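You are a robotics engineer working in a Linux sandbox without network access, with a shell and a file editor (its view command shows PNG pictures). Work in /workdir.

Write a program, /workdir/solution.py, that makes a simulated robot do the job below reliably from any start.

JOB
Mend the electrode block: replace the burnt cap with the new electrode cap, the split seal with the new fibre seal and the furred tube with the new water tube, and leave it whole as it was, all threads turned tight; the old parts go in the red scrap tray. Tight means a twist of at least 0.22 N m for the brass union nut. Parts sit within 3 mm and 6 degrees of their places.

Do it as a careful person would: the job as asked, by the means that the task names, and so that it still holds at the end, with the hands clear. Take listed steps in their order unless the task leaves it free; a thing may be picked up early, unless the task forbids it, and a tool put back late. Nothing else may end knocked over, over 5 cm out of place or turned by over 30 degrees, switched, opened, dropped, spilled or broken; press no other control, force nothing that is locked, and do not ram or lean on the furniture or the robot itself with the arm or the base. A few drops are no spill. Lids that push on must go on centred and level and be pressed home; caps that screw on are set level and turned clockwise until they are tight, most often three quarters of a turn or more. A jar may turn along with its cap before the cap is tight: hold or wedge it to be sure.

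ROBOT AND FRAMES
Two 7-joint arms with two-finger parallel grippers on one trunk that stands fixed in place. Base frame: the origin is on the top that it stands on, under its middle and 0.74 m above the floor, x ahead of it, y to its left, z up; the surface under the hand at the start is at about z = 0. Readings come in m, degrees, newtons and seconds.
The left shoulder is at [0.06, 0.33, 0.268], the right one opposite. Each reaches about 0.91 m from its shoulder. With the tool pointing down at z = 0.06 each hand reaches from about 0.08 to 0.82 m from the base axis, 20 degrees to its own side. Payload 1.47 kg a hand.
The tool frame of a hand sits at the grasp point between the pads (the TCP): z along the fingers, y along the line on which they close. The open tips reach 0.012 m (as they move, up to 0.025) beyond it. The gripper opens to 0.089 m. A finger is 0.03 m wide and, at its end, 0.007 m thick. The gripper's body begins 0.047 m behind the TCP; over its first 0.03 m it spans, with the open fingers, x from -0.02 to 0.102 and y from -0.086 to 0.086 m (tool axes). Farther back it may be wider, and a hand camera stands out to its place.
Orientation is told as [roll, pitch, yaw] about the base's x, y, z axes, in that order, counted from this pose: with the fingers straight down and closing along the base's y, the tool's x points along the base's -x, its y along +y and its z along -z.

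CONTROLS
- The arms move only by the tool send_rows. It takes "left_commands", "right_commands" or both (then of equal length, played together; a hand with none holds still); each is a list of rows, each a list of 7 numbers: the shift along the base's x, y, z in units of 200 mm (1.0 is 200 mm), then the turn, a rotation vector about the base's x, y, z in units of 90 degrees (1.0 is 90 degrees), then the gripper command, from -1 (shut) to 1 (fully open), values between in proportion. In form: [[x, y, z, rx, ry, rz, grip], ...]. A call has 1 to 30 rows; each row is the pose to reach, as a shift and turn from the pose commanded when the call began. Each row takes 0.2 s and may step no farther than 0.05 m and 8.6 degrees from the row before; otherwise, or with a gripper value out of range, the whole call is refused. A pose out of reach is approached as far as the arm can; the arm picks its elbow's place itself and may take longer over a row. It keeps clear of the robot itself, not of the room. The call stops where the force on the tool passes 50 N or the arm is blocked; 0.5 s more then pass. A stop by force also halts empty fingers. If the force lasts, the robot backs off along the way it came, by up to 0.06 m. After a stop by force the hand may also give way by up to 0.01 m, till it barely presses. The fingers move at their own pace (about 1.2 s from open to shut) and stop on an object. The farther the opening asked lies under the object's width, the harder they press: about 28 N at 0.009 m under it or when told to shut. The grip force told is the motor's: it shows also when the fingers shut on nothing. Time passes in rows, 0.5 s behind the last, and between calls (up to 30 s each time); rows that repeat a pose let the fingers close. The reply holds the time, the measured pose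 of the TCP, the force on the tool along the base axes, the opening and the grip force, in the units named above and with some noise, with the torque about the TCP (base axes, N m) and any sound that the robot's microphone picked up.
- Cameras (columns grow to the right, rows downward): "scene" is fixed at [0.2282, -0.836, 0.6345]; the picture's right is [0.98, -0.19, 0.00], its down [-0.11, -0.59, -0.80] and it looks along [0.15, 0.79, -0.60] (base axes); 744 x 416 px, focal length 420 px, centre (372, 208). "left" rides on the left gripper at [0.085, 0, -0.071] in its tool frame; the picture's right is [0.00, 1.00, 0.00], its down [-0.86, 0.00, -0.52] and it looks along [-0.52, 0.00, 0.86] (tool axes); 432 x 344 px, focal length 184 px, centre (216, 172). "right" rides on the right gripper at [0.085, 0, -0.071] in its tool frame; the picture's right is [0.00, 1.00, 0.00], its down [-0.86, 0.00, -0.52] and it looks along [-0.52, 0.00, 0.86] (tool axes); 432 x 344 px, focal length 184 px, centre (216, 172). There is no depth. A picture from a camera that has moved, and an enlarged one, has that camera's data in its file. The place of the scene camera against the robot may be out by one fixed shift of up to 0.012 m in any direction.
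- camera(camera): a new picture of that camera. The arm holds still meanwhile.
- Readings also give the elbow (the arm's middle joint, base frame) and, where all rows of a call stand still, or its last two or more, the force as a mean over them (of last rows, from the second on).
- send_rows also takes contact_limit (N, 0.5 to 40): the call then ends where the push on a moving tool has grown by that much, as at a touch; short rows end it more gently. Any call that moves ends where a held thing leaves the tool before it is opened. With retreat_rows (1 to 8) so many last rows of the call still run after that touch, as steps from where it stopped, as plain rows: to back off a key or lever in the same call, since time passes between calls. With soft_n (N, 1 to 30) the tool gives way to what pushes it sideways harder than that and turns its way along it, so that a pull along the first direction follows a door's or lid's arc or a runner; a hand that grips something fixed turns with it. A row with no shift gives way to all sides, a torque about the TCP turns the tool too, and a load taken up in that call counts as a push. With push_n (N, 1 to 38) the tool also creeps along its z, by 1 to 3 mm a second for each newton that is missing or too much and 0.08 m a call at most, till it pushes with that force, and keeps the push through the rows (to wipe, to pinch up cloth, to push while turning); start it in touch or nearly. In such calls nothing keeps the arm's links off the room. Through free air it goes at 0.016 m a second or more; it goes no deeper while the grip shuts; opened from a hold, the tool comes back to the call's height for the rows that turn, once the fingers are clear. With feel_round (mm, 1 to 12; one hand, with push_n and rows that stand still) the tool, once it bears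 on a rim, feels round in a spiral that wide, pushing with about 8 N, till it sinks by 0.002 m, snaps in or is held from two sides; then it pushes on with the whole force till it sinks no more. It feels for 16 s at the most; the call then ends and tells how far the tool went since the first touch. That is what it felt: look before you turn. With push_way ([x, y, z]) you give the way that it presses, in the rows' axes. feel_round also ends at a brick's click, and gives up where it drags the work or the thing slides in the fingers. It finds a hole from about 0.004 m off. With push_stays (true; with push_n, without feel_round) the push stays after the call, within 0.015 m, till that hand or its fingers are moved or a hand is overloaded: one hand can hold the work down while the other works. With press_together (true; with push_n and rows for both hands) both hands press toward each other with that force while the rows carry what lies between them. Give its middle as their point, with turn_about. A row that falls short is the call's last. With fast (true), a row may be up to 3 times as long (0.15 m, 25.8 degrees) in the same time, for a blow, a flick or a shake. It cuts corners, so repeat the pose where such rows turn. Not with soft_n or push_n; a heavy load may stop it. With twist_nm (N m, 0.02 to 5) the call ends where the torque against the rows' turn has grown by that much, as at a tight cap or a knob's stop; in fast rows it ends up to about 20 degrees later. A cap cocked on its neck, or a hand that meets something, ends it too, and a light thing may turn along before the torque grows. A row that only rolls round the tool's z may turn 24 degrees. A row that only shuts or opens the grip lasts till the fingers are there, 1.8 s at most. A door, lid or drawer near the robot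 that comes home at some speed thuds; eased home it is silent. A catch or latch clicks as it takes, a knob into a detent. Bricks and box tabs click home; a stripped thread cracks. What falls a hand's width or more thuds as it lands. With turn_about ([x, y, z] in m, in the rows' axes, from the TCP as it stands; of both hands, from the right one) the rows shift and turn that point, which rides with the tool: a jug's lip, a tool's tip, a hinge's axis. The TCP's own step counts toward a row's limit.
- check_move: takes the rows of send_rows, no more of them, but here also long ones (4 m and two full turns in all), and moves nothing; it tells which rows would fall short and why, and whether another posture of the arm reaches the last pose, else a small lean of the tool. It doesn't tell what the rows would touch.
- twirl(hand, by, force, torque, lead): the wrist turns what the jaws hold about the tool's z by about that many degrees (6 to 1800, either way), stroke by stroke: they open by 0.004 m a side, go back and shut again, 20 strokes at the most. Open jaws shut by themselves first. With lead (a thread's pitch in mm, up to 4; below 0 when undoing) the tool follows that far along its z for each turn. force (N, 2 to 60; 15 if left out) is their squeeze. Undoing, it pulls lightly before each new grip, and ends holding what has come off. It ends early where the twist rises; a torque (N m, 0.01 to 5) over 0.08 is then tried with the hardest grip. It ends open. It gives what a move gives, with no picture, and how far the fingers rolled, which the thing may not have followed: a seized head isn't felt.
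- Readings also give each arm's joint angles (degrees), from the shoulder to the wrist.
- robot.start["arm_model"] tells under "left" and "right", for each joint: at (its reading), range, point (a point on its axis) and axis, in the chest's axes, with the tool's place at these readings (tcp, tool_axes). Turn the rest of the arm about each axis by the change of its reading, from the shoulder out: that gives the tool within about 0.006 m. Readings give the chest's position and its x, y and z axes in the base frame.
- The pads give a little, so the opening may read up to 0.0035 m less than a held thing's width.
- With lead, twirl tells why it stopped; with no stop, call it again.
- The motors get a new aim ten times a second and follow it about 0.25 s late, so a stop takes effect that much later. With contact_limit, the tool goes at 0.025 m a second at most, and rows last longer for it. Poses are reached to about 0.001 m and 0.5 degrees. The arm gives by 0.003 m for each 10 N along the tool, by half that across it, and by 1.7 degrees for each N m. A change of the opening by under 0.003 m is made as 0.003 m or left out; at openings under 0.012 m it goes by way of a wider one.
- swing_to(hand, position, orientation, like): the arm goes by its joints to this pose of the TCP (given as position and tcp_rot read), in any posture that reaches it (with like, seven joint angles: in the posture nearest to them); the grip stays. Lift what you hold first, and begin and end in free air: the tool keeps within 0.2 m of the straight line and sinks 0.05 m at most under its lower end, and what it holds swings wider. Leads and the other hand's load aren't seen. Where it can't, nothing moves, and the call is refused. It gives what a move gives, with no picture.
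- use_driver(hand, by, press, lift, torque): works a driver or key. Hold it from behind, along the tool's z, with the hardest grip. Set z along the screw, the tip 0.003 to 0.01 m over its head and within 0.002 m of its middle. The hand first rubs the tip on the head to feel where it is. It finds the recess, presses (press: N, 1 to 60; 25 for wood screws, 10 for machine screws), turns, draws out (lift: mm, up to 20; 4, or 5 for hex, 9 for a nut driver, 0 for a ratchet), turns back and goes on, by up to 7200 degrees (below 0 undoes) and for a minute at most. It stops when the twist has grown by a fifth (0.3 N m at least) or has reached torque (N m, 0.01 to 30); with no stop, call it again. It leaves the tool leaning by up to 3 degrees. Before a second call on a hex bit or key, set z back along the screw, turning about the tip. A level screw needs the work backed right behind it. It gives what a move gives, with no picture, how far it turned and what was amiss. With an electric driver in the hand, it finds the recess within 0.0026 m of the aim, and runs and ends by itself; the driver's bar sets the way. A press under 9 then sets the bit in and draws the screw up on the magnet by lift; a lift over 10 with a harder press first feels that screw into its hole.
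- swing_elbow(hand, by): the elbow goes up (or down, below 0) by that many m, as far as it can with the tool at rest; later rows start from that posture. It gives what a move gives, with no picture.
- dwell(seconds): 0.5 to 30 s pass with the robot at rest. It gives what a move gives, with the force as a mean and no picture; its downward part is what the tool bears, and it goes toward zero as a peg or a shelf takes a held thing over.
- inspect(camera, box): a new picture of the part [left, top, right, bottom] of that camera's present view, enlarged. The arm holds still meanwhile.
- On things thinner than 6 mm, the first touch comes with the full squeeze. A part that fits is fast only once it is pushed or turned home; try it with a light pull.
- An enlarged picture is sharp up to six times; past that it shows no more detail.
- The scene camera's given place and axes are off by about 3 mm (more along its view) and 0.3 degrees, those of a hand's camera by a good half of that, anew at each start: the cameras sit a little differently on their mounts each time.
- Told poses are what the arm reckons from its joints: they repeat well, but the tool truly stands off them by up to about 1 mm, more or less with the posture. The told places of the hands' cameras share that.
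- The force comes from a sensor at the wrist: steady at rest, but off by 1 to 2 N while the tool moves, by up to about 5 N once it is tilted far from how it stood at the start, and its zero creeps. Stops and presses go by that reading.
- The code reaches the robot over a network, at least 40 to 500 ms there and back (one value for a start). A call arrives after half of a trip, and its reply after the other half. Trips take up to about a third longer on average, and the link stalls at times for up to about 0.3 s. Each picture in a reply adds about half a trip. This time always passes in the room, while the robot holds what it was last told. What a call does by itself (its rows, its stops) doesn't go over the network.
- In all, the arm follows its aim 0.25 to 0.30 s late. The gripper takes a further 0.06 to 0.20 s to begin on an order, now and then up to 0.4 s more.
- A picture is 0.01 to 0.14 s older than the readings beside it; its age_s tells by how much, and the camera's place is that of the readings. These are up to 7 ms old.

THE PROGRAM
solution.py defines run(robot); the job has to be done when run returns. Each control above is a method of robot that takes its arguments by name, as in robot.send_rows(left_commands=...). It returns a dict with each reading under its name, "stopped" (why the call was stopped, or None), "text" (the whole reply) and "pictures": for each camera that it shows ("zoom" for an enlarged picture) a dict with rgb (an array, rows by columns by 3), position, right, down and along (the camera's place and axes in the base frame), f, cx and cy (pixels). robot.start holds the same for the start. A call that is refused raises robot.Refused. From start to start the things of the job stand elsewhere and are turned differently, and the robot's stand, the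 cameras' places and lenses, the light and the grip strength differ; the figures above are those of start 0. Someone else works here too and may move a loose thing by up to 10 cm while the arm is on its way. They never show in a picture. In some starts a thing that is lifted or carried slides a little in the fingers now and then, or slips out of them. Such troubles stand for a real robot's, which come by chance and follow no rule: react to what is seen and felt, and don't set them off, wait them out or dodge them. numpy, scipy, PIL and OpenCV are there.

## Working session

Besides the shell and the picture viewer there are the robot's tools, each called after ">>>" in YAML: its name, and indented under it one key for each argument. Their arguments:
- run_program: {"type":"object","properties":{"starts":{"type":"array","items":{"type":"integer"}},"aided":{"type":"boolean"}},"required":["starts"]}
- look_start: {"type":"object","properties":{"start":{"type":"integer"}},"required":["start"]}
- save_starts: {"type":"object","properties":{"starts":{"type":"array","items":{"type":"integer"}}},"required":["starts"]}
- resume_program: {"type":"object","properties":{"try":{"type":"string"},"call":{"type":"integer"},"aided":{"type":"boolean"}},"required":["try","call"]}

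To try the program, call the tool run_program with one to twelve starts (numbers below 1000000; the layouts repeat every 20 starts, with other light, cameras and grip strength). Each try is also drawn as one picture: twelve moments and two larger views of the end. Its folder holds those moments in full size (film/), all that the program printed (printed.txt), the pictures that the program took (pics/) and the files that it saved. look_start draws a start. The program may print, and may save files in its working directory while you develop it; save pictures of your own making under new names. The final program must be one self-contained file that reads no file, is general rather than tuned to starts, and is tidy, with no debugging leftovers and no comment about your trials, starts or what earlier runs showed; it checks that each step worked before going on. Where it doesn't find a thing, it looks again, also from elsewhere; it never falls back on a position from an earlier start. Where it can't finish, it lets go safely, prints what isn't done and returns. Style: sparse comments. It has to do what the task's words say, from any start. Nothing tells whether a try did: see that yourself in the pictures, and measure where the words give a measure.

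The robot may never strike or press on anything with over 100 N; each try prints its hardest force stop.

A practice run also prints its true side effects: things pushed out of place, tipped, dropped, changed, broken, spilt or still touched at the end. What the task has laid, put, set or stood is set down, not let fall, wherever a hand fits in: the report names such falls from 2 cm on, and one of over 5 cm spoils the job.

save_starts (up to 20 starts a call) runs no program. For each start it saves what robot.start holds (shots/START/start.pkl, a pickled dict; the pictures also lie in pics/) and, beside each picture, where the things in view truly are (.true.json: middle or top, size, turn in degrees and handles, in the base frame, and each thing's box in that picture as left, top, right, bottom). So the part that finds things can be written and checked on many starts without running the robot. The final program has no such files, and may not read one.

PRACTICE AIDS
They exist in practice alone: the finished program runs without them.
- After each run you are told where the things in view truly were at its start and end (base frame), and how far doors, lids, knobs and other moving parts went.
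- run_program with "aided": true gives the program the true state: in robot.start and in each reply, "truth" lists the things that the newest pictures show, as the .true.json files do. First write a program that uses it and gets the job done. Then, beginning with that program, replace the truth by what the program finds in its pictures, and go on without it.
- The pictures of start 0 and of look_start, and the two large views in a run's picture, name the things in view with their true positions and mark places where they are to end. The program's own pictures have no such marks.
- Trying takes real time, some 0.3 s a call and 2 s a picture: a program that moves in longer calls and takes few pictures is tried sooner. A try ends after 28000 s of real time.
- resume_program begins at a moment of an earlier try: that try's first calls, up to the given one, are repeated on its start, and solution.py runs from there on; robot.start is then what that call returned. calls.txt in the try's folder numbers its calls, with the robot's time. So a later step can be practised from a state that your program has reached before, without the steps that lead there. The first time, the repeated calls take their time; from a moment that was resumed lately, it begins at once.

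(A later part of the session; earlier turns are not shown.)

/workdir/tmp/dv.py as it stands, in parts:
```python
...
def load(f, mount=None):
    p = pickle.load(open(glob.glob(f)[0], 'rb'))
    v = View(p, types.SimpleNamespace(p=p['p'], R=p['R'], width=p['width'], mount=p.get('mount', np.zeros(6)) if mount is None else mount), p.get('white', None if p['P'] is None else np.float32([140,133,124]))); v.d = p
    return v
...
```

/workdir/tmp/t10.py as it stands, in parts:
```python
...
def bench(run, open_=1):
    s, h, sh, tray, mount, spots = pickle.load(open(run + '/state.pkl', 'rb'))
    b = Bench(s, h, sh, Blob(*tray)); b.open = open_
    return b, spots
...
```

```bash
cd /workdir && cat src/p2_fit.py src/dev_hook.py
```

```text
BLURS = 0.0005, 0.0003, 0.00018, 0.00012


class Shape:
    """A turned part, or a stack of them, given by counter-clockwise outlines of (radius, height) corners in mm.

    A corner with a third entry draws no edge of its own. Screens only hide what is behind them.
    """
    CELL = 0.0001

    def __init__(self, outlines, screens=()):
        self.rings = np.array([c for o in outlines for c in o if len(c) == 2 and c[0] > 0]) / 1000
        solids = [np.array([c[:2] for c in o], float) for o in (*outlines, *screens)]
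        walls = []
        for outline in solids[:len(outlines)]:
            for a, b in zip(outline, outline[1:]):
                count = round(np.linalg.norm(b - a) / 0.8) or 1
                if b[1] > a[1]:
                    walls += [[*(a + (b - a) * (k + 0.5) / count) / 1000, *unit(b - a)[::-1] * [1, -1]] for k in range(count)]
        self.walls = np.reshape(walls, (-1, 4))
        self.corners = np.vstack(solids) / 1000
        self.low, (self.radius, self.high) = self.corners[:, 1].min(), self.corners.max(axis=0)
        solid = np.zeros((int((self.high - self.low) / self.CELL) + 9, int(self.radius / self.CELL) + 5), np.uint8)
        for s in solids:
            cv2.fillPoly(solid, [np.round((s / 1000 - [0, self.low]) / self.CELL + [0, 4]).astype(np.int32)], 1)
        self.solid = cv2.erode(solid, np.ones((5, 5), np.uint8)).astype(bool)
        cloud = np.random.default_rng(0).uniform([-self.radius, -self.radius, self.low], [self.radius, self.radius, self.high], (1500, 3))
        self.cloud = cloud[self.inside(cloud)]

    def body(self, origin, axis):
        """Points all through the part."""
        return origin + self.cloud @ aligning(UP, axis + [1e-6, 0, 0]).T

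    def depth(self, axis):
        """How far the part reaches below its middle."""
        return axis[2] * self.high / 2 + np.max(self.corners @ [np.hypot(*axis[:2]), -axis[2]])

    def inside(self, local):
        column = np.hypot(local[..., 0], local[..., 1]) / self.CELL
        row = (local[..., 2] - self.low) / self.CELL + 4
        return self.solid[np.clip(np.round(row).astype(int), 0, len(self.solid) - 1),
                          np.clip(np.round(column).astype(int), 0, self.solid.shape[1] - 1)]

    def contour(self, origin, axis, eye):
        """The edge points that can be seen from the eye, each with the normal of its plane of sight."""
        across = eye - origin - (eye - origin) @ axis * axis + 1e-9 * np.cross(axis, [0.6, 0.8, 0.0])
        frame = np.array([unit(across), np.cross(axis, unit(across)), axis])
        eye = frame @ (eye - origin)
        points, normals = [], []
        for r, h in self.rings:
            a = np.linspace(0, 2 * np.pi, max(24, int(2 * np.pi * r / 0.0008)), endpoint=False)
            ring = np.c_[r * np.cos(a), r * np.sin(a), np.full_like(a, h)]
            points.append(ring)
            normals.append(unit(np.cross(np.c_[-np.sin(a), np.cos(a), 0 * a], eye - ring)))
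        r, h, outward, upward = self.walls.T
        cosine = (r - upward / outward * (eye[2] - h)) / eye[0]
        r, h, outward, upward, cosine = (v[np.abs(cosine) < 1] for v in (r, h, outward, upward, cosine))
        for side in (-1, 1):
            out = np.c_[cosine, side * np.sqrt(1 - cosine ** 2), 0 * r]
            points.append(out * r[:, None] + np.outer(h, UP))
            normals.append(out * outward[:, None] + np.outer(upward, UP))
        points, normals = np.vstack(points), np.vstack(normals)
        ray = points[:, None] + unit(eye - points)[:, None] * np.geomspace(0.0003, 0.09, 70)[:, None]
        seen = ~self.inside(ray).any(axis=1)
        return origin + points[seen] @ frame, normals[seen] @ frame


class View:
    """A picture with its camera; that of a hand also knows where the fingers are."""

    def __init__(self, picture, arm=None, white=None):
        self.rgb = picture["rgb"]
        self.eye = np.array(picture["position"], float)
        self.axes = Rotation.from_matrix(np.array([picture[k] for k in ("right", "down", "along")])).as_matrix()
        self.f, self.centre = picture["f"], np.array([picture["cx"], picture["cy"]]) - 0.5
        self.hand, self.earlier = arm and (arm.p, arm.R, arm.width), None
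        if arm:
            self.eye = self.eye + arm.R @ arm.mount[:3]
            self.axes = self.axes @ turned(arm.R @ arm.mount[3:]).T
        self.smooth = cv2.GaussianBlur(self.rgb.astype(np.float32), (0, 0), 0.7)
        self.white = self.table_colour() if white is None else white
        self.hsv = cv2.cvtColor(self.smooth / self.white, cv2.COLOR_RGB2HSV)
        self.tones = self.smooth @ np.array([[0.33, 1.0, 0.45], [0.33, -1.0, 0.45], [0.33, 0.0, -0.9]], np.float32)

    def table_colour(self):
        upper = self.smooth[:len(self.smooth) * 3 // 5].reshape(-1, 3)
        grey = (np.ptp(upper, axis=1) < 0.3 * upper.max(axis=1)) & (upper.max(axis=1) > 50)
        return np.median(upper[grey], axis=0)

    def project(self, points):
        local = (points - self.eye) @ self.axes.T
        return self.centre + self.f * local[..., :2] / np.maximum(local[..., 2:], 1e-4)

    def ground(self, pixels, z):
        """Where the rays through these pixels meet the level plane at z."""
        rays = ((pixels - self.centre) / self.f) @ self.axes[:2] + self.axes[2]
        return self.eye + rays * ((z - self.eye[2]) / np.minimum(rays[..., 2:], -1e-3))

    def shows(self, points, margin=3):
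        pixels = self.project(points)
        shown = np.all((pixels > margin) & (pixels < np.array(self.rgb.shape[1::-1]) - 1 - margin), axis=-1)
        if self.hand:
            p, R, width = self.hand
            local, eye = (points - p) @ R, (self.eye - p) @ R
            for x in (0.015, 0.008, 0.0, -0.015):
                share = (x - eye[0]) / np.minimum(local[..., 0] - eye[0], -1e-6)
                y, z = (eye[k] + share * (local[..., k] - eye[k]) for k in (1, 2))
                back = tip_reach(width) - z
                shown &= ~((share < 1.05) & (back > 0) & (np.abs(y) > width / 2 - 0.0004)
                           & (np.abs(y) < width / 2 + 0.009 + 0.75 * back))
            shown &= (local[..., 2] - eye[2]) > 0.3 * (eye[0] - local[..., 0])
        return shown

    def sample(self, image, pixels):
        pixels = pixels.astype(np.float32)
        return cv2.remap(image, pixels[..., 0], pixels[..., 1], cv2.INTER_LINEAR, borderMode=cv2.BORDER_REPLICATE)

    def colours(self, points):
        columns, rows = np.clip(np.round(self.project(points)).astype(int), 0, np.array(self.rgb.shape[1::-1]) - 1).T
        return self.hsv[rows, columns]

    def share(self, colour, points):
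        """How many of the points that can be seen have this colour."""
        points = points[self.shows(points)]
        return colour(self.colours(points)).mean() if len(points) else 0.0

    def changed(self):
        """Where the picture differs from the earlier one from the same place."""
        near = np.ones((3, 3))
        old = self.earlier.smooth * np.median(self.smooth / (self.earlier.smooth + 0.1), axis=(0, 1))
        beyond = np.maximum(self.smooth - cv2.dilate(old, near), cv2.erode(old, near) - self.smooth)
        return beyond.max(axis=2) > 4 + 0.06 * old.mean(axis=2)

    def blobs(self, mask, z):
        """The patches of a mask that lie wholly in the picture, laid onto the level plane at z."""
        found = []
        for outline in cv2.findContours(mask.astype(np.uint8), cv2.RETR_EXTERNAL, cv2.CHAIN_APPROX_NONE)[0]:
            outline = outline[:, 0]
            if outline.min() < 1 or np.any(outline.max(axis=0) > np.array(mask.shape[::-1]) - 2):
                continue
            ground = self.ground(outline, z)
            middle, (a, b), angle = cv2.minAreaRect(ground[:, :2].astype(np.float32))
            pixel = (ground[0] - self.eye) @ self.axes[2] / self.f
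            if apart(middle, self.eye) < 1.6 * (self.eye[2] - z):
                found.append(Blob(at_height(middle, z), max(a, b) + pixel, min(a, b) + pixel, angle + 90 * (a < b)))
        return found

    def edges(self, points, normals, offsets):
        """How strong an edge lies at each offset along each point's normal, from 0 to 1."""
        along = unit(np.cross(normals, points - self.eye))
        lines = points[:, None] + normals[:, None] * offsets[:, None]
        pixel = np.linalg.norm(points.mean(axis=0) - self.eye) / self.f
        profile = np.mean([self.sample(self.tones, self.project(lines + along[:, None] * s * pixel))
                           for s in (-2.4, -1.2, 0, 1.2, 2.4)], axis=0)
        pitch = (offsets[1] - offsets[0]) / pixel
        slope = ndimage.gaussian_filter1d(profile, max(0.8 / pitch, 0.6), axis=1, order=1, mode="nearest") / pitch
        light = ndimage.uniform_filter1d(profile[..., 0], 31, axis=1, mode="nearest")
        return np.linalg.norm(slope, axis=2) / (light + 14)


def freedoms(shifts=(), turns=(), pivot=(0, 0, 0)):
    """Ways in which a thing may be off, each as large as is likely: rows of a shift and a turn about the origin."""
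    return np.array([np.r_[s, 0, 0, 0] for s in shifts] + [np.r_[np.cross(pivot, t), t] for t in turns])


class Sighting:
    """A shape as it is expected in a view; what lies under the floor is hidden."""
    STEP = 0.00008

    def __init__(self, shape, view, origin, axis, ways, floor=-1.0):
        self.shape, self.view, self.origin, self.axis, self.ways, self.floor = shape, view, origin, axis, ways, floor

    def pose(self, amounts):
        shift, turn = np.split(amounts @ self.ways, 2)
        return self.origin + shift + np.cross(turn, self.origin), turned(turn) @ self.axis

    def measure(self, amounts, reach):
        """Edge strengths across the expected contour, and how the contour moves with the amounts."""
        points, normals = self.shape.contour(*self.pose(amounts), self.view.eye)
        shown = self.view.shows(points) & (points[:, 2] > self.floor)
        points, normals = points[shown], normals[shown]
        if len(points) < 20:
            raise Trouble("a part is out of view")
        offsets = np.arange(-reach, reach + 1e-6, self.STEP)
        return self.view.edges(points, normals, offsets), offsets, np.c_[normals, np.cross(points, normals)] @ self.ways.T

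    def likeness(self, amounts, colour):
        """For each row of amounts, how well the shape meets the edges and the colour in the view."""
        view, (shift, turn) = self.view, np.split((amounts @ self.ways)[:, None], 2, axis=2)
        points, normals = self.shape.contour(self.origin, self.axis, view.eye)
        every = len(points) // 90 + 1

        def seen(image, points):
            return view.sample(image, view.project(points + shift + np.cross(turn, points)))
        a, b = (seen(view.tones, points[::every] + normals[::every] * side) for side in (-0.0012, 0.0012))
        contrast = np.linalg.norm(a - b, axis=2) / ((a + b)[..., 0] / 2 + 14)
        tint = colour(seen(view.hsv, self.shape.body(self.origin, self.axis)[:40]))
        return np.mean(contrast / (contrast + 0.12), axis=1) + 0.4 * tint.mean(axis=1)


def search(sighting, span, count):
    """The amounts, within the span and for the first so many ways, at which most edges are met."""
    amounts = np.zeros(len(sighting.ways))
    strength, offsets, moves = sighting.measure(amounts, span * np.sqrt(count) + 0.001)
    sizes = np.abs(moves[:, :count]).max(axis=0)
    strength = strength / (strength + 0.05)
    steps = np.arange(-span, span + 1e-6, max(0.0003, span / (40 if count < 3 else 12)))
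    strength = ndimage.gaussian_filter1d(ndimage.maximum_filter1d(strength, 3, axis=1), 2, axis=1)
    grid = np.stack(np.meshgrid(*[steps] * count), axis=-1).reshape(-1, count) / sizes
    index = np.round((grid @ moves[:, :count].T - offsets[0]) / Sighting.STEP).astype(int)
    scores = strength[np.arange(len(moves)), np.clip(index, 0, len(offsets) - 1)].mean(axis=1)
    amounts[:count] = grid[np.argmax(scores)]
    return amounts


def refine(sightings, amounts, blurs=BLURS):
    """Pulls the contours onto the nearest edges; also gives the share of the contour that lies on edges."""
    for blur in blurs:
        strength, offsets, moves = zip(*(s.measure(amounts, 0.0016) for s in sightings))
        strength, offsets, moves = np.vstack(strength), offsets[0], np.vstack(moves)
        before, here, after = strength[:, :-2], strength[:, 1:-1], strength[:, 2:]
        peaks = (here > before) & (here >= after)
        places = offsets[1:-1] + Sighting.STEP * peaks * (before - after) / np.minimum(2 * (before + after - 2 * here), -1e-9)
        worth = peaks * here ** 2 / (here ** 2 + 0.035 ** 2)
        change = np.zeros_like(amounts)
        for _ in range(12):
            weights = worth * np.exp(-0.5 * ((places - (moves @ change)[:, None]) / blur) ** 2)
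            weights /= weights.sum(axis=1, keepdims=True) + 0.3
            trust = weights.sum(axis=1)
            noise = (4 * blur) ** 2
            change = np.linalg.solve((moves.T * trust) @ moves / noise + np.eye(len(amounts)),
                                     moves.T @ (weights * places).sum(axis=1) / noise - amounts)
        amounts = amounts + change
    return amounts, float(np.mean(trust > 0.4))


def locate(shape, views, origin, axis, floor=-1.0, lift=0.0003):
    """Fits a shape that rests within some millimetres of this pose."""
    ways = freedoms(np.diag([0.01, 0.01, lift]), [0.05 * UP], origin + axis * shape.high / 2)
    sightings = [Sighting(shape, view, origin, axis, ways, floor) for view in views]
    amounts, quality = refine(sightings, np.mean([search(s, 0.008, 2) for s in sightings], axis=0))
    log('locate', sightings[0].pose(amounts)[0] * 1000, 'off', (sightings[0].pose(amounts)[0] - origin) * 1000, 'q', round(quality, 2))  # dev
    return Fit(*sightings[0].pose(amounts), quality)


import pickle, sys
np.set_printoptions(precision=2, suppress=True, linewidth=200)
DEV = dict(n=0, truth=None, clock=0, calls=0)
_look, _read = Arm.look, Arm.read
def look(self, point=None, radius=0.03):
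    v = _look(self, point, radius)
    name = sys._getframe(1).f_code.co_name
    if name.startswith('<') or name == 'picture': name = sys._getframe(2).f_code.co_name
    r = DEV['reply']; pic = r['pictures']['zoom' if point is not None else self.side]
    pickle.dump(dict(pic, name=name, side=self.side, p=self.p, R=self.R, width=self.width, truth=r.get('truth'), P=point, joints=self.joints,
                     mount=self.mount, white=v.white, held=self.held and self.held.name, grasp=self.grasp, call=DEV['calls']), open(f"{DEV['n']:03d}_{name}.pkl", 'wb'))
    DEV['n'] += 1; DEV['truth'] = r.get('truth')
    return v
Arm.look = look
def log(*a):
    line = ' '.join(map(str, (f"[{DEV['clock']:.0f}s c{DEV['calls']} p{DEV['n'] - 1}]", *a)))
    open('log.txt', 'a').write(line + '\n')
    if str(a[0]) in ('SLIP', 'NOTE') or DEV.get('loud'): print(line[:260])
class Spy:
    def __init__(self, robot): self.r, self.start, self.Refused = robot, robot.start, robot.Refused
    def __getattr__(self, name):
        def call(**k):
            DEV['calls'] += 1
            r = DEV['reply'] = getattr(self.r, name)(**k)
            if name == "check_move": return r
            DEV['clock'] = r.get('clock', DEV['clock'])
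            extra = [l[:200] for l in r['text'].split('\n') if l.startswith('heard') or 'short' in l or 'left the tool' in l or 'blocked' in l]
            if extra: log(name, extra)
            side = k.get('hand') or k.get('camera') or ('left' if 'left_commands' in k else 'right')
            rows = k.get(side + '_commands')
            g = lambda n: np.array(r[f'{side}_{n}'], float)
            if name not in ('camera', 'inspect'): open('moves.txt', 'a').write(' '.join(map(str, (DEV['calls'], f"{DEV['clock']:.1f}", side[0], sys._getframe(2).f_code.co_name + '<' + sys._getframe(3).f_code.co_name + '<' + sys._getframe(4).f_code.co_name + '<' + sys._getframe(5).f_code.co_name,
                (len(rows), np.array(rows[-1][:3]) * 200) if rows else name, {a: b for a, b in k.items() if 'commands' not in a and a not in ('like', 'position', 'orientation', 'hand')}, '->', g('position') * 1000, g('tcp_rot'), 'F', g('wrist_force'), 'w', g('gripper_width'), g('grip_force'), 'j', g('joint angles').round().astype(int), (r['stopped'] or '')[:90]))).replace('array', '') + '\n')
            return r
        return call
_run = run
def run(robot):
    if 'arm_model' not in robot.start: robot.start['arm_model'] = pickle.load(open('/workdir/shots/0/start.pkl', 'rb'))['arm_model']
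    DEV['start'] = robot.start
    _run(Spy(robot))
_survey = Worker.survey
def survey(self):
    _survey(self); b = self.bench
    pickle.dump((b.sockets, b.holes, b.small_holes, tuple(b.tray), None, None), open('bench.pkl', 'wb'))
Worker.survey = survey
```

```bash
cd /workdir && ls runs | tail -30 && sed -n 255,400p runs/033_start39/moves.txt | cut -c1-330
```

```text
020_start23
021_start23
022_start23
023_start24
024_start24
024_start25
025_start26
025_start27
025_start28
025_start29
026_start28
027_start28
028_start28
029_start7
030_start26
030_start27
030_start28
031_start30
031_start31
031_start32
031_start33
031_start34
031_start35
032_start15
033_start32
033_start36
033_start37
033_start38
033_start39
033_start40
320 578.2 l send<follow<move<grip (2, ([-15.31, -52.89,   9.52])) {} -> [ 301.2 -126.9   58. ] [ 1.4 58.9 77. ] F [-1.2  0.6  0.1] w 0.054 0.1 j [ 18  46  17 124 -83 -45  12] stopped in row 2 (left hand): the arm was blocked (forearm on something outside); the comm
321 579.9 l send<follow<move<grip (9, ([-13.71, -24.19, -31.37])) {'contact_limit': 6} -> [ 311.3 -130.2   42.9] [-1.2 58.1 75.9] F [-1.7  0.   0.6] w 0.054 0.0 j [ 18  48  17 123 -80 -44   8] stopped in row 6 (left hand): the arm was blocked (forearm on something outside); the comm
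322 581.2 l straighten<travel<both_sides<examine swing_elbow {'by': 0.2} -> [ 310.1 -127.6   40.9] [-2.2 56.5 73.8] F [-1.8  0.4  0.5] w 0.054 0.0 j [ 32  46   3 122 -78 -51  12] stopped (left hand): the arm was blocked (forearm on something outside); the commanded pos
323 585.2 l send<follow<travel<both_sides (17, ([-27.64, -41.42, 137.1 ])) {} -> [ 283.4 -169.1  178.5] [-0.1  0.6 24.7] F [-0.2  0.3  0.4] w 0.0601 0.0 j [  71   57  -19   40 -164  -84   84] 
325 587.5 l send<roll<both_sides<examine (8, ([0., 0., 0.])) {} -> [ 282.3 -166.3  177.1] [  0.7   0.2 136.3] F [0.  0.2 0.2] w 0.0601 0.0 j [  88   69  -78   50 -114  -95  175] 
327 594.0 l send<follow<travel<hover (16, ([  21.12,   68.15, -116.23])) {} -> [304.5 -98.9  61.1] [ 0.4 59.8 74.2] F [-1.7  0.4  0.4] w 0.054 0.1 j [ 61  51 -32 123 -71 -79  20] 
329 595.2 l send<follow<move<grip (2, ([-16.73, -51.53,   9.05])) {} -> [ 298.3 -139.8   67.3] [ 0.1 59.3 75.5] F [-1.4  0.5  0.4] w 0.054 0.0 j [ 64  49 -30 121 -68 -73  24] 
330 596.2 l send<follow<move<grip (9, ([-10.53, -10.63, -40.7 ])) {'contact_limit': 6} -> [ 301.8 -140.1   67.7] [-1.  59.3 75. ] F [-1.4  0.8  0.4] w 0.054 0.1 j [ 63  49 -29 121 -68 -73  23] stopped in row 3 (left hand): the arm was blocked (forearm on something outside); the comm
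331 600.0 l send<follow<travel<both_sides (16, ([-19.27, -28.52, 110.3 ])) {} -> [ 280.7 -170.1  177.9] [ 0.1  0.1 24.2] F [-0.4  0.6  0.3] w 0.0601 0.1 j [  80   62  -50   42 -137  -89   73] 
333 602.0 l send<roll<both_sides<examine (8, ([ 0., -0.,  0.])) {} -> [ 280.3 -167.2  176.8] [  0.4   0.4 136.7] F [0.  0.5 0.6] w 0.0601 0.0 j [  88   69  -79   51 -113  -95  175] 
335 608.0 l send<follow<travel<hover (16, ([  22.39,   69.19, -116.69])) {} -> [303.  -98.4  60.5] [-0.5 59.6 73.8] F [-1.6  0.7  0. ] w 0.054 0.0 j [ 61  50 -32 124 -71 -78  19] 
337 609.2 l send<follow<move<grip (2, ([-15.46, -52.9 ,   9.23])) {} -> [ 299.9 -140.5   66.6] [-0.3 59.4 75.7] F [-1.4  0.4  0.1] w 0.054 0.1 j [ 63  49 -29 121 -68 -73  23] 
338 610.1 l send<follow<move<grip (9, ([-12.36, -10.8 , -40.38])) {'contact_limit': 6} -> [ 303.  -139.8   67.1] [-1.3 59.4 75.3] F [-1.6  0.5  0.2] w 0.054 0.0 j [ 63  49 -28 121 -67 -72  23] stopped in row 2 (left hand): the arm was blocked (forearm on something outside); the comm
339 614.0 l send<follow<travel<both_sides (16, ([-20.47, -29.36, 110.9 ])) {} -> [ 280.2 -170.4  177.7] [ 0.3 -0.1 24.2] F [0.  0.4 0.1] w 0.0601 0.0 j [  80   62  -49   41 -138  -89   74] 
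341 616.0 l send<roll<both_sides<examine (8, ([ 0., -0.,  0.])) {} -> [ 280.5 -168.   176.8] [  0.    0.2 135.4] F [-0.2  0.5  0.2] w 0.0601 0.0 j [  87   69  -78   49 -114  -95  175] 
343 622.0 l send<follow<travel<hover (16, ([  22.36,   70.22, -116.47])) {} -> [302.2 -97.9  60.7] [ 0.1 60.2 74.3] F [-1.7  0.8  0.2] w 0.054 0.0 j [ 61  51 -32 124 -70 -79  19] 
345 623.2 l send<follow<move<grip (2, ([-14.43, -53.31,   9.06])) {} -> [ 301.1 -140.9   66.3] [ 0.2 59.2 76.2] F [-1.5  0.2  0.2] w 0.054 0.1 j [ 64  50 -29 120 -68 -73  24] 
346 624.2 l send<follow<move<grip (9, ([-13.33, -10.31, -40.04])) {'contact_limit': 6} -> [ 304.5 -140.7   66.5] [-0.8 59.2 75.8] F [-1.5  0.7 -0.3] w 0.054 0.1 j [ 63  49 -29 120 -68 -73  24] stopped in row 2 (left hand): the arm was blocked (forearm on something outside); the comm
347 628.0 l send<follow<travel<both_sides (16, ([-21.78, -28.45, 111.5 ])) {} -> [ 280.9 -170.6  177.8] [ 0.5 -0.1 24.1] F [-0.2  0.4  0.1] w 0.0601 0.0 j [  79   63  -50   40 -137  -90   74] 
349 629.8 l send<roll<both_sides<examine (8, ([ 0., -0.,  0.])) {} -> [ 280.9 -169.2  177.5] [ -0.3  -0.2 133.8] F [-0.3  0.4  0.1] w 0.0601 0.0 j [  86   68  -75   46 -116  -95  176] 
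351 636.2 l send<follow<travel<hover (16, ([  21.86,   71.34, -116.65])) {} -> [301.8 -98.3  60.6] [-0.6 60.2 73.7] F [-1.8  0.4  0.1] w 0.054 0.0 j [ 60  50 -30 125 -71 -78  18] 
353 637.4 l send<follow<move<grip (2, ([-14.02, -52.89,   9.41])) {} -> [ 298.2 -142.4   68.2] [ 0.1 59.1 76.2] F [-1.2  0.3  0. ] w 0.054 0.0 j [ 63  48 -28 121 -68 -72  24] 
354 638.4 l send<follow<move<grip (9, ([-10.42,  -8.79, -41.69])) {'contact_limit': 6} -> [ 299.8 -141.7   68.7] [-0.2 59.2 76. ] F [-1.7  0.5  0. ] w 0.054 0.1 j [ 63  48 -29 121 -68 -72  24] stopped in row 3 (left hand): the arm was blocked (forearm on something outside); the comm
355 639.6 l send<jaws<withdraw<run (1, ([0., 0., 0.])) {} -> [ 300.2 -141.8   68.4] [-0.2 59.1 76.3] F [-1.6  0.5  0. ] w 0.064 0.0 j [ 63  48 -29 121 -68 -72  24] 
356 641.5 l send<follow<move<swing (6, ([  0. ,   0. , 151.6])) {} -> [ 299.4 -143.3  220.5] [-0.3 59.4 75.8] F [-1.3  0.2 -0.1] w 0.064 0.1 j [ 68  26 -36 120 -86 -65  46] 
357 646.2 l swing<swing<park<withdraw swing_to {} -> [517.8 320.6 273.3] [-0.3 30.6 99.5] F [-0.5  0.3 -0.1] w 0.064 0.2 j [ -13   -4    0  118   32   71 -106] 
358 648.0 l swing<swing<park<withdraw swing_to {} -> [220.  674.3 330.4] [ -0.2   0.  125.3] F [-0.1  0.3  0.2] w 0.064 0.1 j [ -62  -19   -3  120   -1   80 -119] 
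```

```bash
cd /workdir && cat runs/033_start39/printed.txt | head -40; python - <<'E'
import pickle, numpy as np
np.set_printoptions(precision=3, suppress=True, linewidth=200)
s=pickle.load(open('shots/0/start.pkl','rb'))
for k,v in s['arm_model']['left'].items(): print(k); print(np.array(v))
import glob
for f in sorted(glob.glob('runs/03[0-9]*/bench.pkl')):
    b=pickle.load(open(f,'rb'))
    print(f.split('/')[1], b[0].mean(0)[:2], b[1].mean(0)[:2], b[2].mean(0)[:2], np.array(b[3][0])[:2], round(b[3][3]))
E
```

```text
[297s c168 p40] SLIP shank [502.14 163.64  99.98] 0.0 22.6
Trying again: the shank slipped.
[312s c180 p42] SLIP shank [501.63 164.55  99.92] 0.0 22.5
Trying again: the shank slipped.
[479s c269 p51] SLIP nut [281.88 -83.29  23.1 ] 0.0 22.3
Trying again: the nut slipped.
Trying again: the fingers met something at the nut.
Trying again: the fingers met something at the nut.
Trying again: the fingers met something at the nut.
Trying again: the fingers met something at the nut.
Stopped: the fingers met something at the nut.
Not done: the furred tube is not replaced.
Not done: socket 3 is not closed and tight.
at
[  42.09  -13.89   -3.91  116.03   -1.05   77.7  -141.53]
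range
[[-175.  175.]
 [-116.  118.]
 [-175.  175.]
 [  -3.  181.]
 [-175.  175.]
 [ -95.  178.]
 [-175.  175.]]
point
[[0.06  0.33  0.   ]
 [0.06  0.33  0.   ]
 [0.008 0.377 0.284]
 [0.048 0.346 0.297]
 [0.324 0.128 0.301]
 [0.324 0.128 0.301]
 [0.383 0.081 0.204]]
axis
[[ 0.     0.    -1.   ]
 [ 0.67   0.742  0.   ]
 [ 0.178 -0.161 -0.971]
 [ 0.62   0.785 -0.016]
 [-0.765  0.608  0.211]
 [ 0.623  0.782  0.002]
 [-0.003  0.     1.   ]]
slides
[False False False False False False False]
tcp
[0.384 0.081 0.054]
tool_axes
[[-1.     0.001 -0.003]
 [ 0.001  1.    -0.   ]
 [ 0.003 -0.    -1.   ]]
033_start32 [ 0.352 -0.001] [0.463 0.358] [0.404 0.347] [ 0.289 -0.344] 122
033_start36 [ 0.398 -0.198] [0.379 0.123] [0.323 0.144] [ 0.229 -0.423] 57
033_start37 [0.399 0.099] [0.493 0.455] [0.434 0.444] [ 0.225 -0.217] 122
033_start38 [ 0.4   -0.049] [0.502 0.3  ] [0.444 0.283] [ 0.221 -0.122] 75
033_start39 [ 0.396 -0.051] [0.511 0.252] [0.452 0.262] [ 0.301 -0.391] 103
033_start40 [ 0.351 -0.1  ] [0.417 0.211] [0.363 0.238] [ 0.26  -0.366] 63
```

```bash
cd /workdir && cat runs/033_start40/printed.txt | head; grep -n "short" runs/033_start40/log.txt | cut -c1-250; grep -n "unscrew" runs/033_start40/moves.txt | cut -c1-260 | head -40
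```

```text
[186s c100 p27] NOTE short [274.  -67.7 187.2] [222.  -60.   56.4] [ 142.2   56.2 -100.9  120.1   55.1   81.7  175.5]
The block is mended.
38:[186s c100 p27] send_rows ["left hand out of reach, approached as far as the arm can: row 8 (row 8: the arm would meet the robot's body; short by 0.012 m and 4.0 degrees)"]
39:[186s c100 p27] NOTE short [274.  -67.7 187.2] [222.  -60.   56.4] [ 142.2   56.2 -100.9  120.1   55.1   81.7  175.5]
55:83 142.2 l send<follow<move<unscrew (1, ([  0.01,  -0.17, -28.4 ])) {} -> [348.8 -66.2 120.9] [-0.2  0.1 46.1] F [ 0.4  0.4 -0.2] w 0.054 0.1 j [ 83  13 -31 121   9  47 -87] 
58:86 148.4 l send<follow<move<unscrew (7, ([  0.51,   0.73, -31.9 ])) {'contact_limit': 6} -> [349.7 -64.9  88.3] [  0.    0.  -13.7] F [ 0.1  0.1 -0.2] w 0.048 0.1 j [  75   16  -22  123    9   42 -146] 
63:91 156.2 l send<roll<unscrew<grip (15, ([-0.  ,  0.  ,  1.67])) {} -> [349.5 -64.3  89.1] [  0.2   0.1 -73.3] F [ 3.   2.7 -0.3] w 0.0372 27.7 j [119  40 -72 120  47  56 128] 
64:92 160.1 l send<roll<roll_to<unscrew (14, ([-0., -0.,  0.])) {} -> [348.9 -65.8  89.7] [-0.1 -0.2  8. ] F [0.1 0.1 0.1] w 0.0475 0.1 j [  79   16  -26  123   10   43 -125] 
65:93 164.2 l send<roll<unscrew<grip (15, ([-0.01,  0.  ,  1.67])) {} -> [349.2 -64.3  91. ] [  0.3   0.  -51.6] F [ 1.1  3.4 -0.3] w 0.0379 27.4 j [121  43 -75 119  50  59 148] 
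66:94 168.1 l send<roll<roll_to<unscrew (14, ([-0., -0.,  0.])) {} -> [349.1 -65.6  91. ] [ 0.2 -0.3 10. ] F [ 0.5  0.  -0.1] w 0.048 0.0 j [  79   16  -26  123   10   43 -123] 
67:95 172.3 l send<roll<unscrew<grip (15, ([-0.01, -0.01,  1.67])) {} -> [349.1 -64.4  92.9] [  0.2   0.  -49.7] F [1.  2.6 0.1] w 0.0379 26.4 j [121  43 -75 119  50  59 150] 
68:96 176.2 l send<roll<roll_to<unscrew (15, ([-0., -0.,  0.])) {} -> [348.8 -65.3  93.2] [ 0.  -0.6 10.1] F [0.5 0.  0.1] w 0.048 0.1 j [  80   16  -26  123   10   43 -123] 
69:97 180.5 l send<roll<unscrew<grip (15, ([-0.02, -0.  ,  1.67])) {} -> [348.7 -64.8  94.3] [  0.8   0.3 -49.8] F [0.5 3.1 0.2] w 0.0372 27.6 j [121  43 -75 119  49  59 151] 
177:225 408.6 l send<follow<move<unscrew (1, ([ -0.41,   0.15, -29.3 ])) {} -> [ 349.  -135.9  118.8] [ 0.2  0.2 46.9] F [-0.1  0.1 -0.1] w 0.0536 0.0 j [ 55  22   4 107  -2  51 -74] 
180:228 414.8 l send<follow<move<unscrew (7, ([  0.29,   0.15, -30.7 ])) {'contact_limit': 6} -> [ 348.9 -135.8   88.9] [ -0.3   0.3 -25.3] F [0.4 0.1 0.1] w 0.048 0.2 j [  45   25   14  108   -8   47 -142] 
181:229 419.1 l send<roll<unscrew<grip (15, ([0.01, 0.  , 1.67])) {} -> [ 349.9 -134.6   90.2] [ -0.2   0.1 -85.2] F [1.3 2.  0.4] w 0.0379 27.5 j [ 92  30 -38 108  24  50 137] 
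182:230 423.1 l send<roll<roll_to<unscrew (14, ([ 0., -0.,  0.])) {} -> [ 349.2 -136.1   90.5] [ -0.1   0.  -12.6] F [ 0.   0.1 -0.2] w 0.0484 0.0 j [  47   25   12  108   -7   47 -130] 
183:231 427.2 l send<roll<unscrew<grip (15, ([0.  , 0.  , 1.67])) {} -> [ 349.9 -135.1   92.3] [ -0.2  -0.1 -72.3] F [0.  3.  0.6] w 0.0379 27.2 j [ 93  30 -39 108  24  51 149] 
184:232 431.1 l send<roll<roll_to<unscrew (15, ([0., 0., 0.])) {} -> [ 349.1 -135.7   91.6] [ -0.3   0.1 -11.8] F [ 0.5  0.  -0.4] w 0.048 0.0 j [  46   25   13  109   -7   47 -129] 
185:233 435.4 l send<roll<unscrew<grip (15, ([0.  , 0.01, 1.67])) {} -> [ 349.8 -134.9   93.2] [  0.    0.2 -71.7] F [ 0.4  2.7 -0.8] w 0.0376 27.9 j [ 93  30 -39 108  24  51 150] 
186:234 439.5 l send<roll<roll_to<unscrew (15, ([ 0., -0.,  0.])) {} -> [ 348.7 -135.9   93.4] [  0.1  -0.1 -12.4] F [ 0.1  0.  -0.4] w 0.048 0.0 j [  48   24   12  108   -7   48 -130] 
187:235 443.8 l send<roll<unscrew<grip (15, ([-0.  , -0.  ,  1.67])) {} -> [ 349.7 -135.3   95. ] [ -0.1  -0.1 -72. ] F [ 0.3  1.  -1.1] w 0.0372 27.0 j [ 93  30 -39 108  24  51 150] 
```

```bash
cd /workdir && cat runs/033_start38/printed.txt | head; ls runs/033_start38 | grep -v pkl; grep -n "scrap" runs/033_start38/moves.txt | cut -c1-300; grep -n "lower\|red " runs/033_start38/log.txt
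```

```text
The block is mended.
calls.txt
film
film.png
log.txt
moves.txt
pics
printed.txt
solution.py
22:35 74.0 r send<jaws<let_go<scrap (1, ([0., 0., 0.])) {} -> [250.6 -89.1  30.8] [  0.    0.2 -53.6] F [-0.1  0.1  0.1] w 0.0316 0.1 j [ 38  -5  14 162   4  23 -77] 
98:132 276.9 r send<jaws<let_go<scrap (1, ([0., 0., 0.])) {} -> [208.7 -72.   28.8] [ -0.3  -0.2 -15.4] F [-0.4 -0.3 -0.1] w 0.0418 0.0 j [  56   -6    4  164    0   22 -105] 
228:282 589.8 r send<jaws<let_go<scrap (1, ([0., 0., 0.])) {} -> [ 235.5 -130.1   67.2] [ -0.1   0.1 -11.3] F [-0.4 -0.1  0.7] w 0.0195 0.2 j [  55  -22   -8  169   -5   33 -116] 
7:[72s c33 p11] lower burnt cap True [-0.29 -0.02 -0.14]
8:[72s c34 p12] red 1.0 [250.84 -89.01   4.  ]
38:[216s c100 p27] lower nut True [0.04 0.09 0.5 ]
48:[275s c130 p32] lower split seal True [-0.18  1.17 -0.05]
49:[275s c131 p33] red 1.0 [208.9  -73.09   4.  ]
64:[319s c152 p37] worn? furred tube 0.0 0.959349593495935
96:[526s c247 p47] lower nut True [0.57 0.29 0.  ]
103:[566s c269 p50] worn? furred tube 0.824 0.0
105:[567s c271 p51]    colour furred tube 0.91
106:[573s c274 p51] grip furred tube 0.0077 28.4 [0. 0. 1.] [-29.16   0.     0.  ]
107:[588s c280 p52] lower furred tube True [ 0.87 -0.04  0.49]
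108:[588s c281 p53] red 1.0 [ 234.46 -130.04    4.  ]
```

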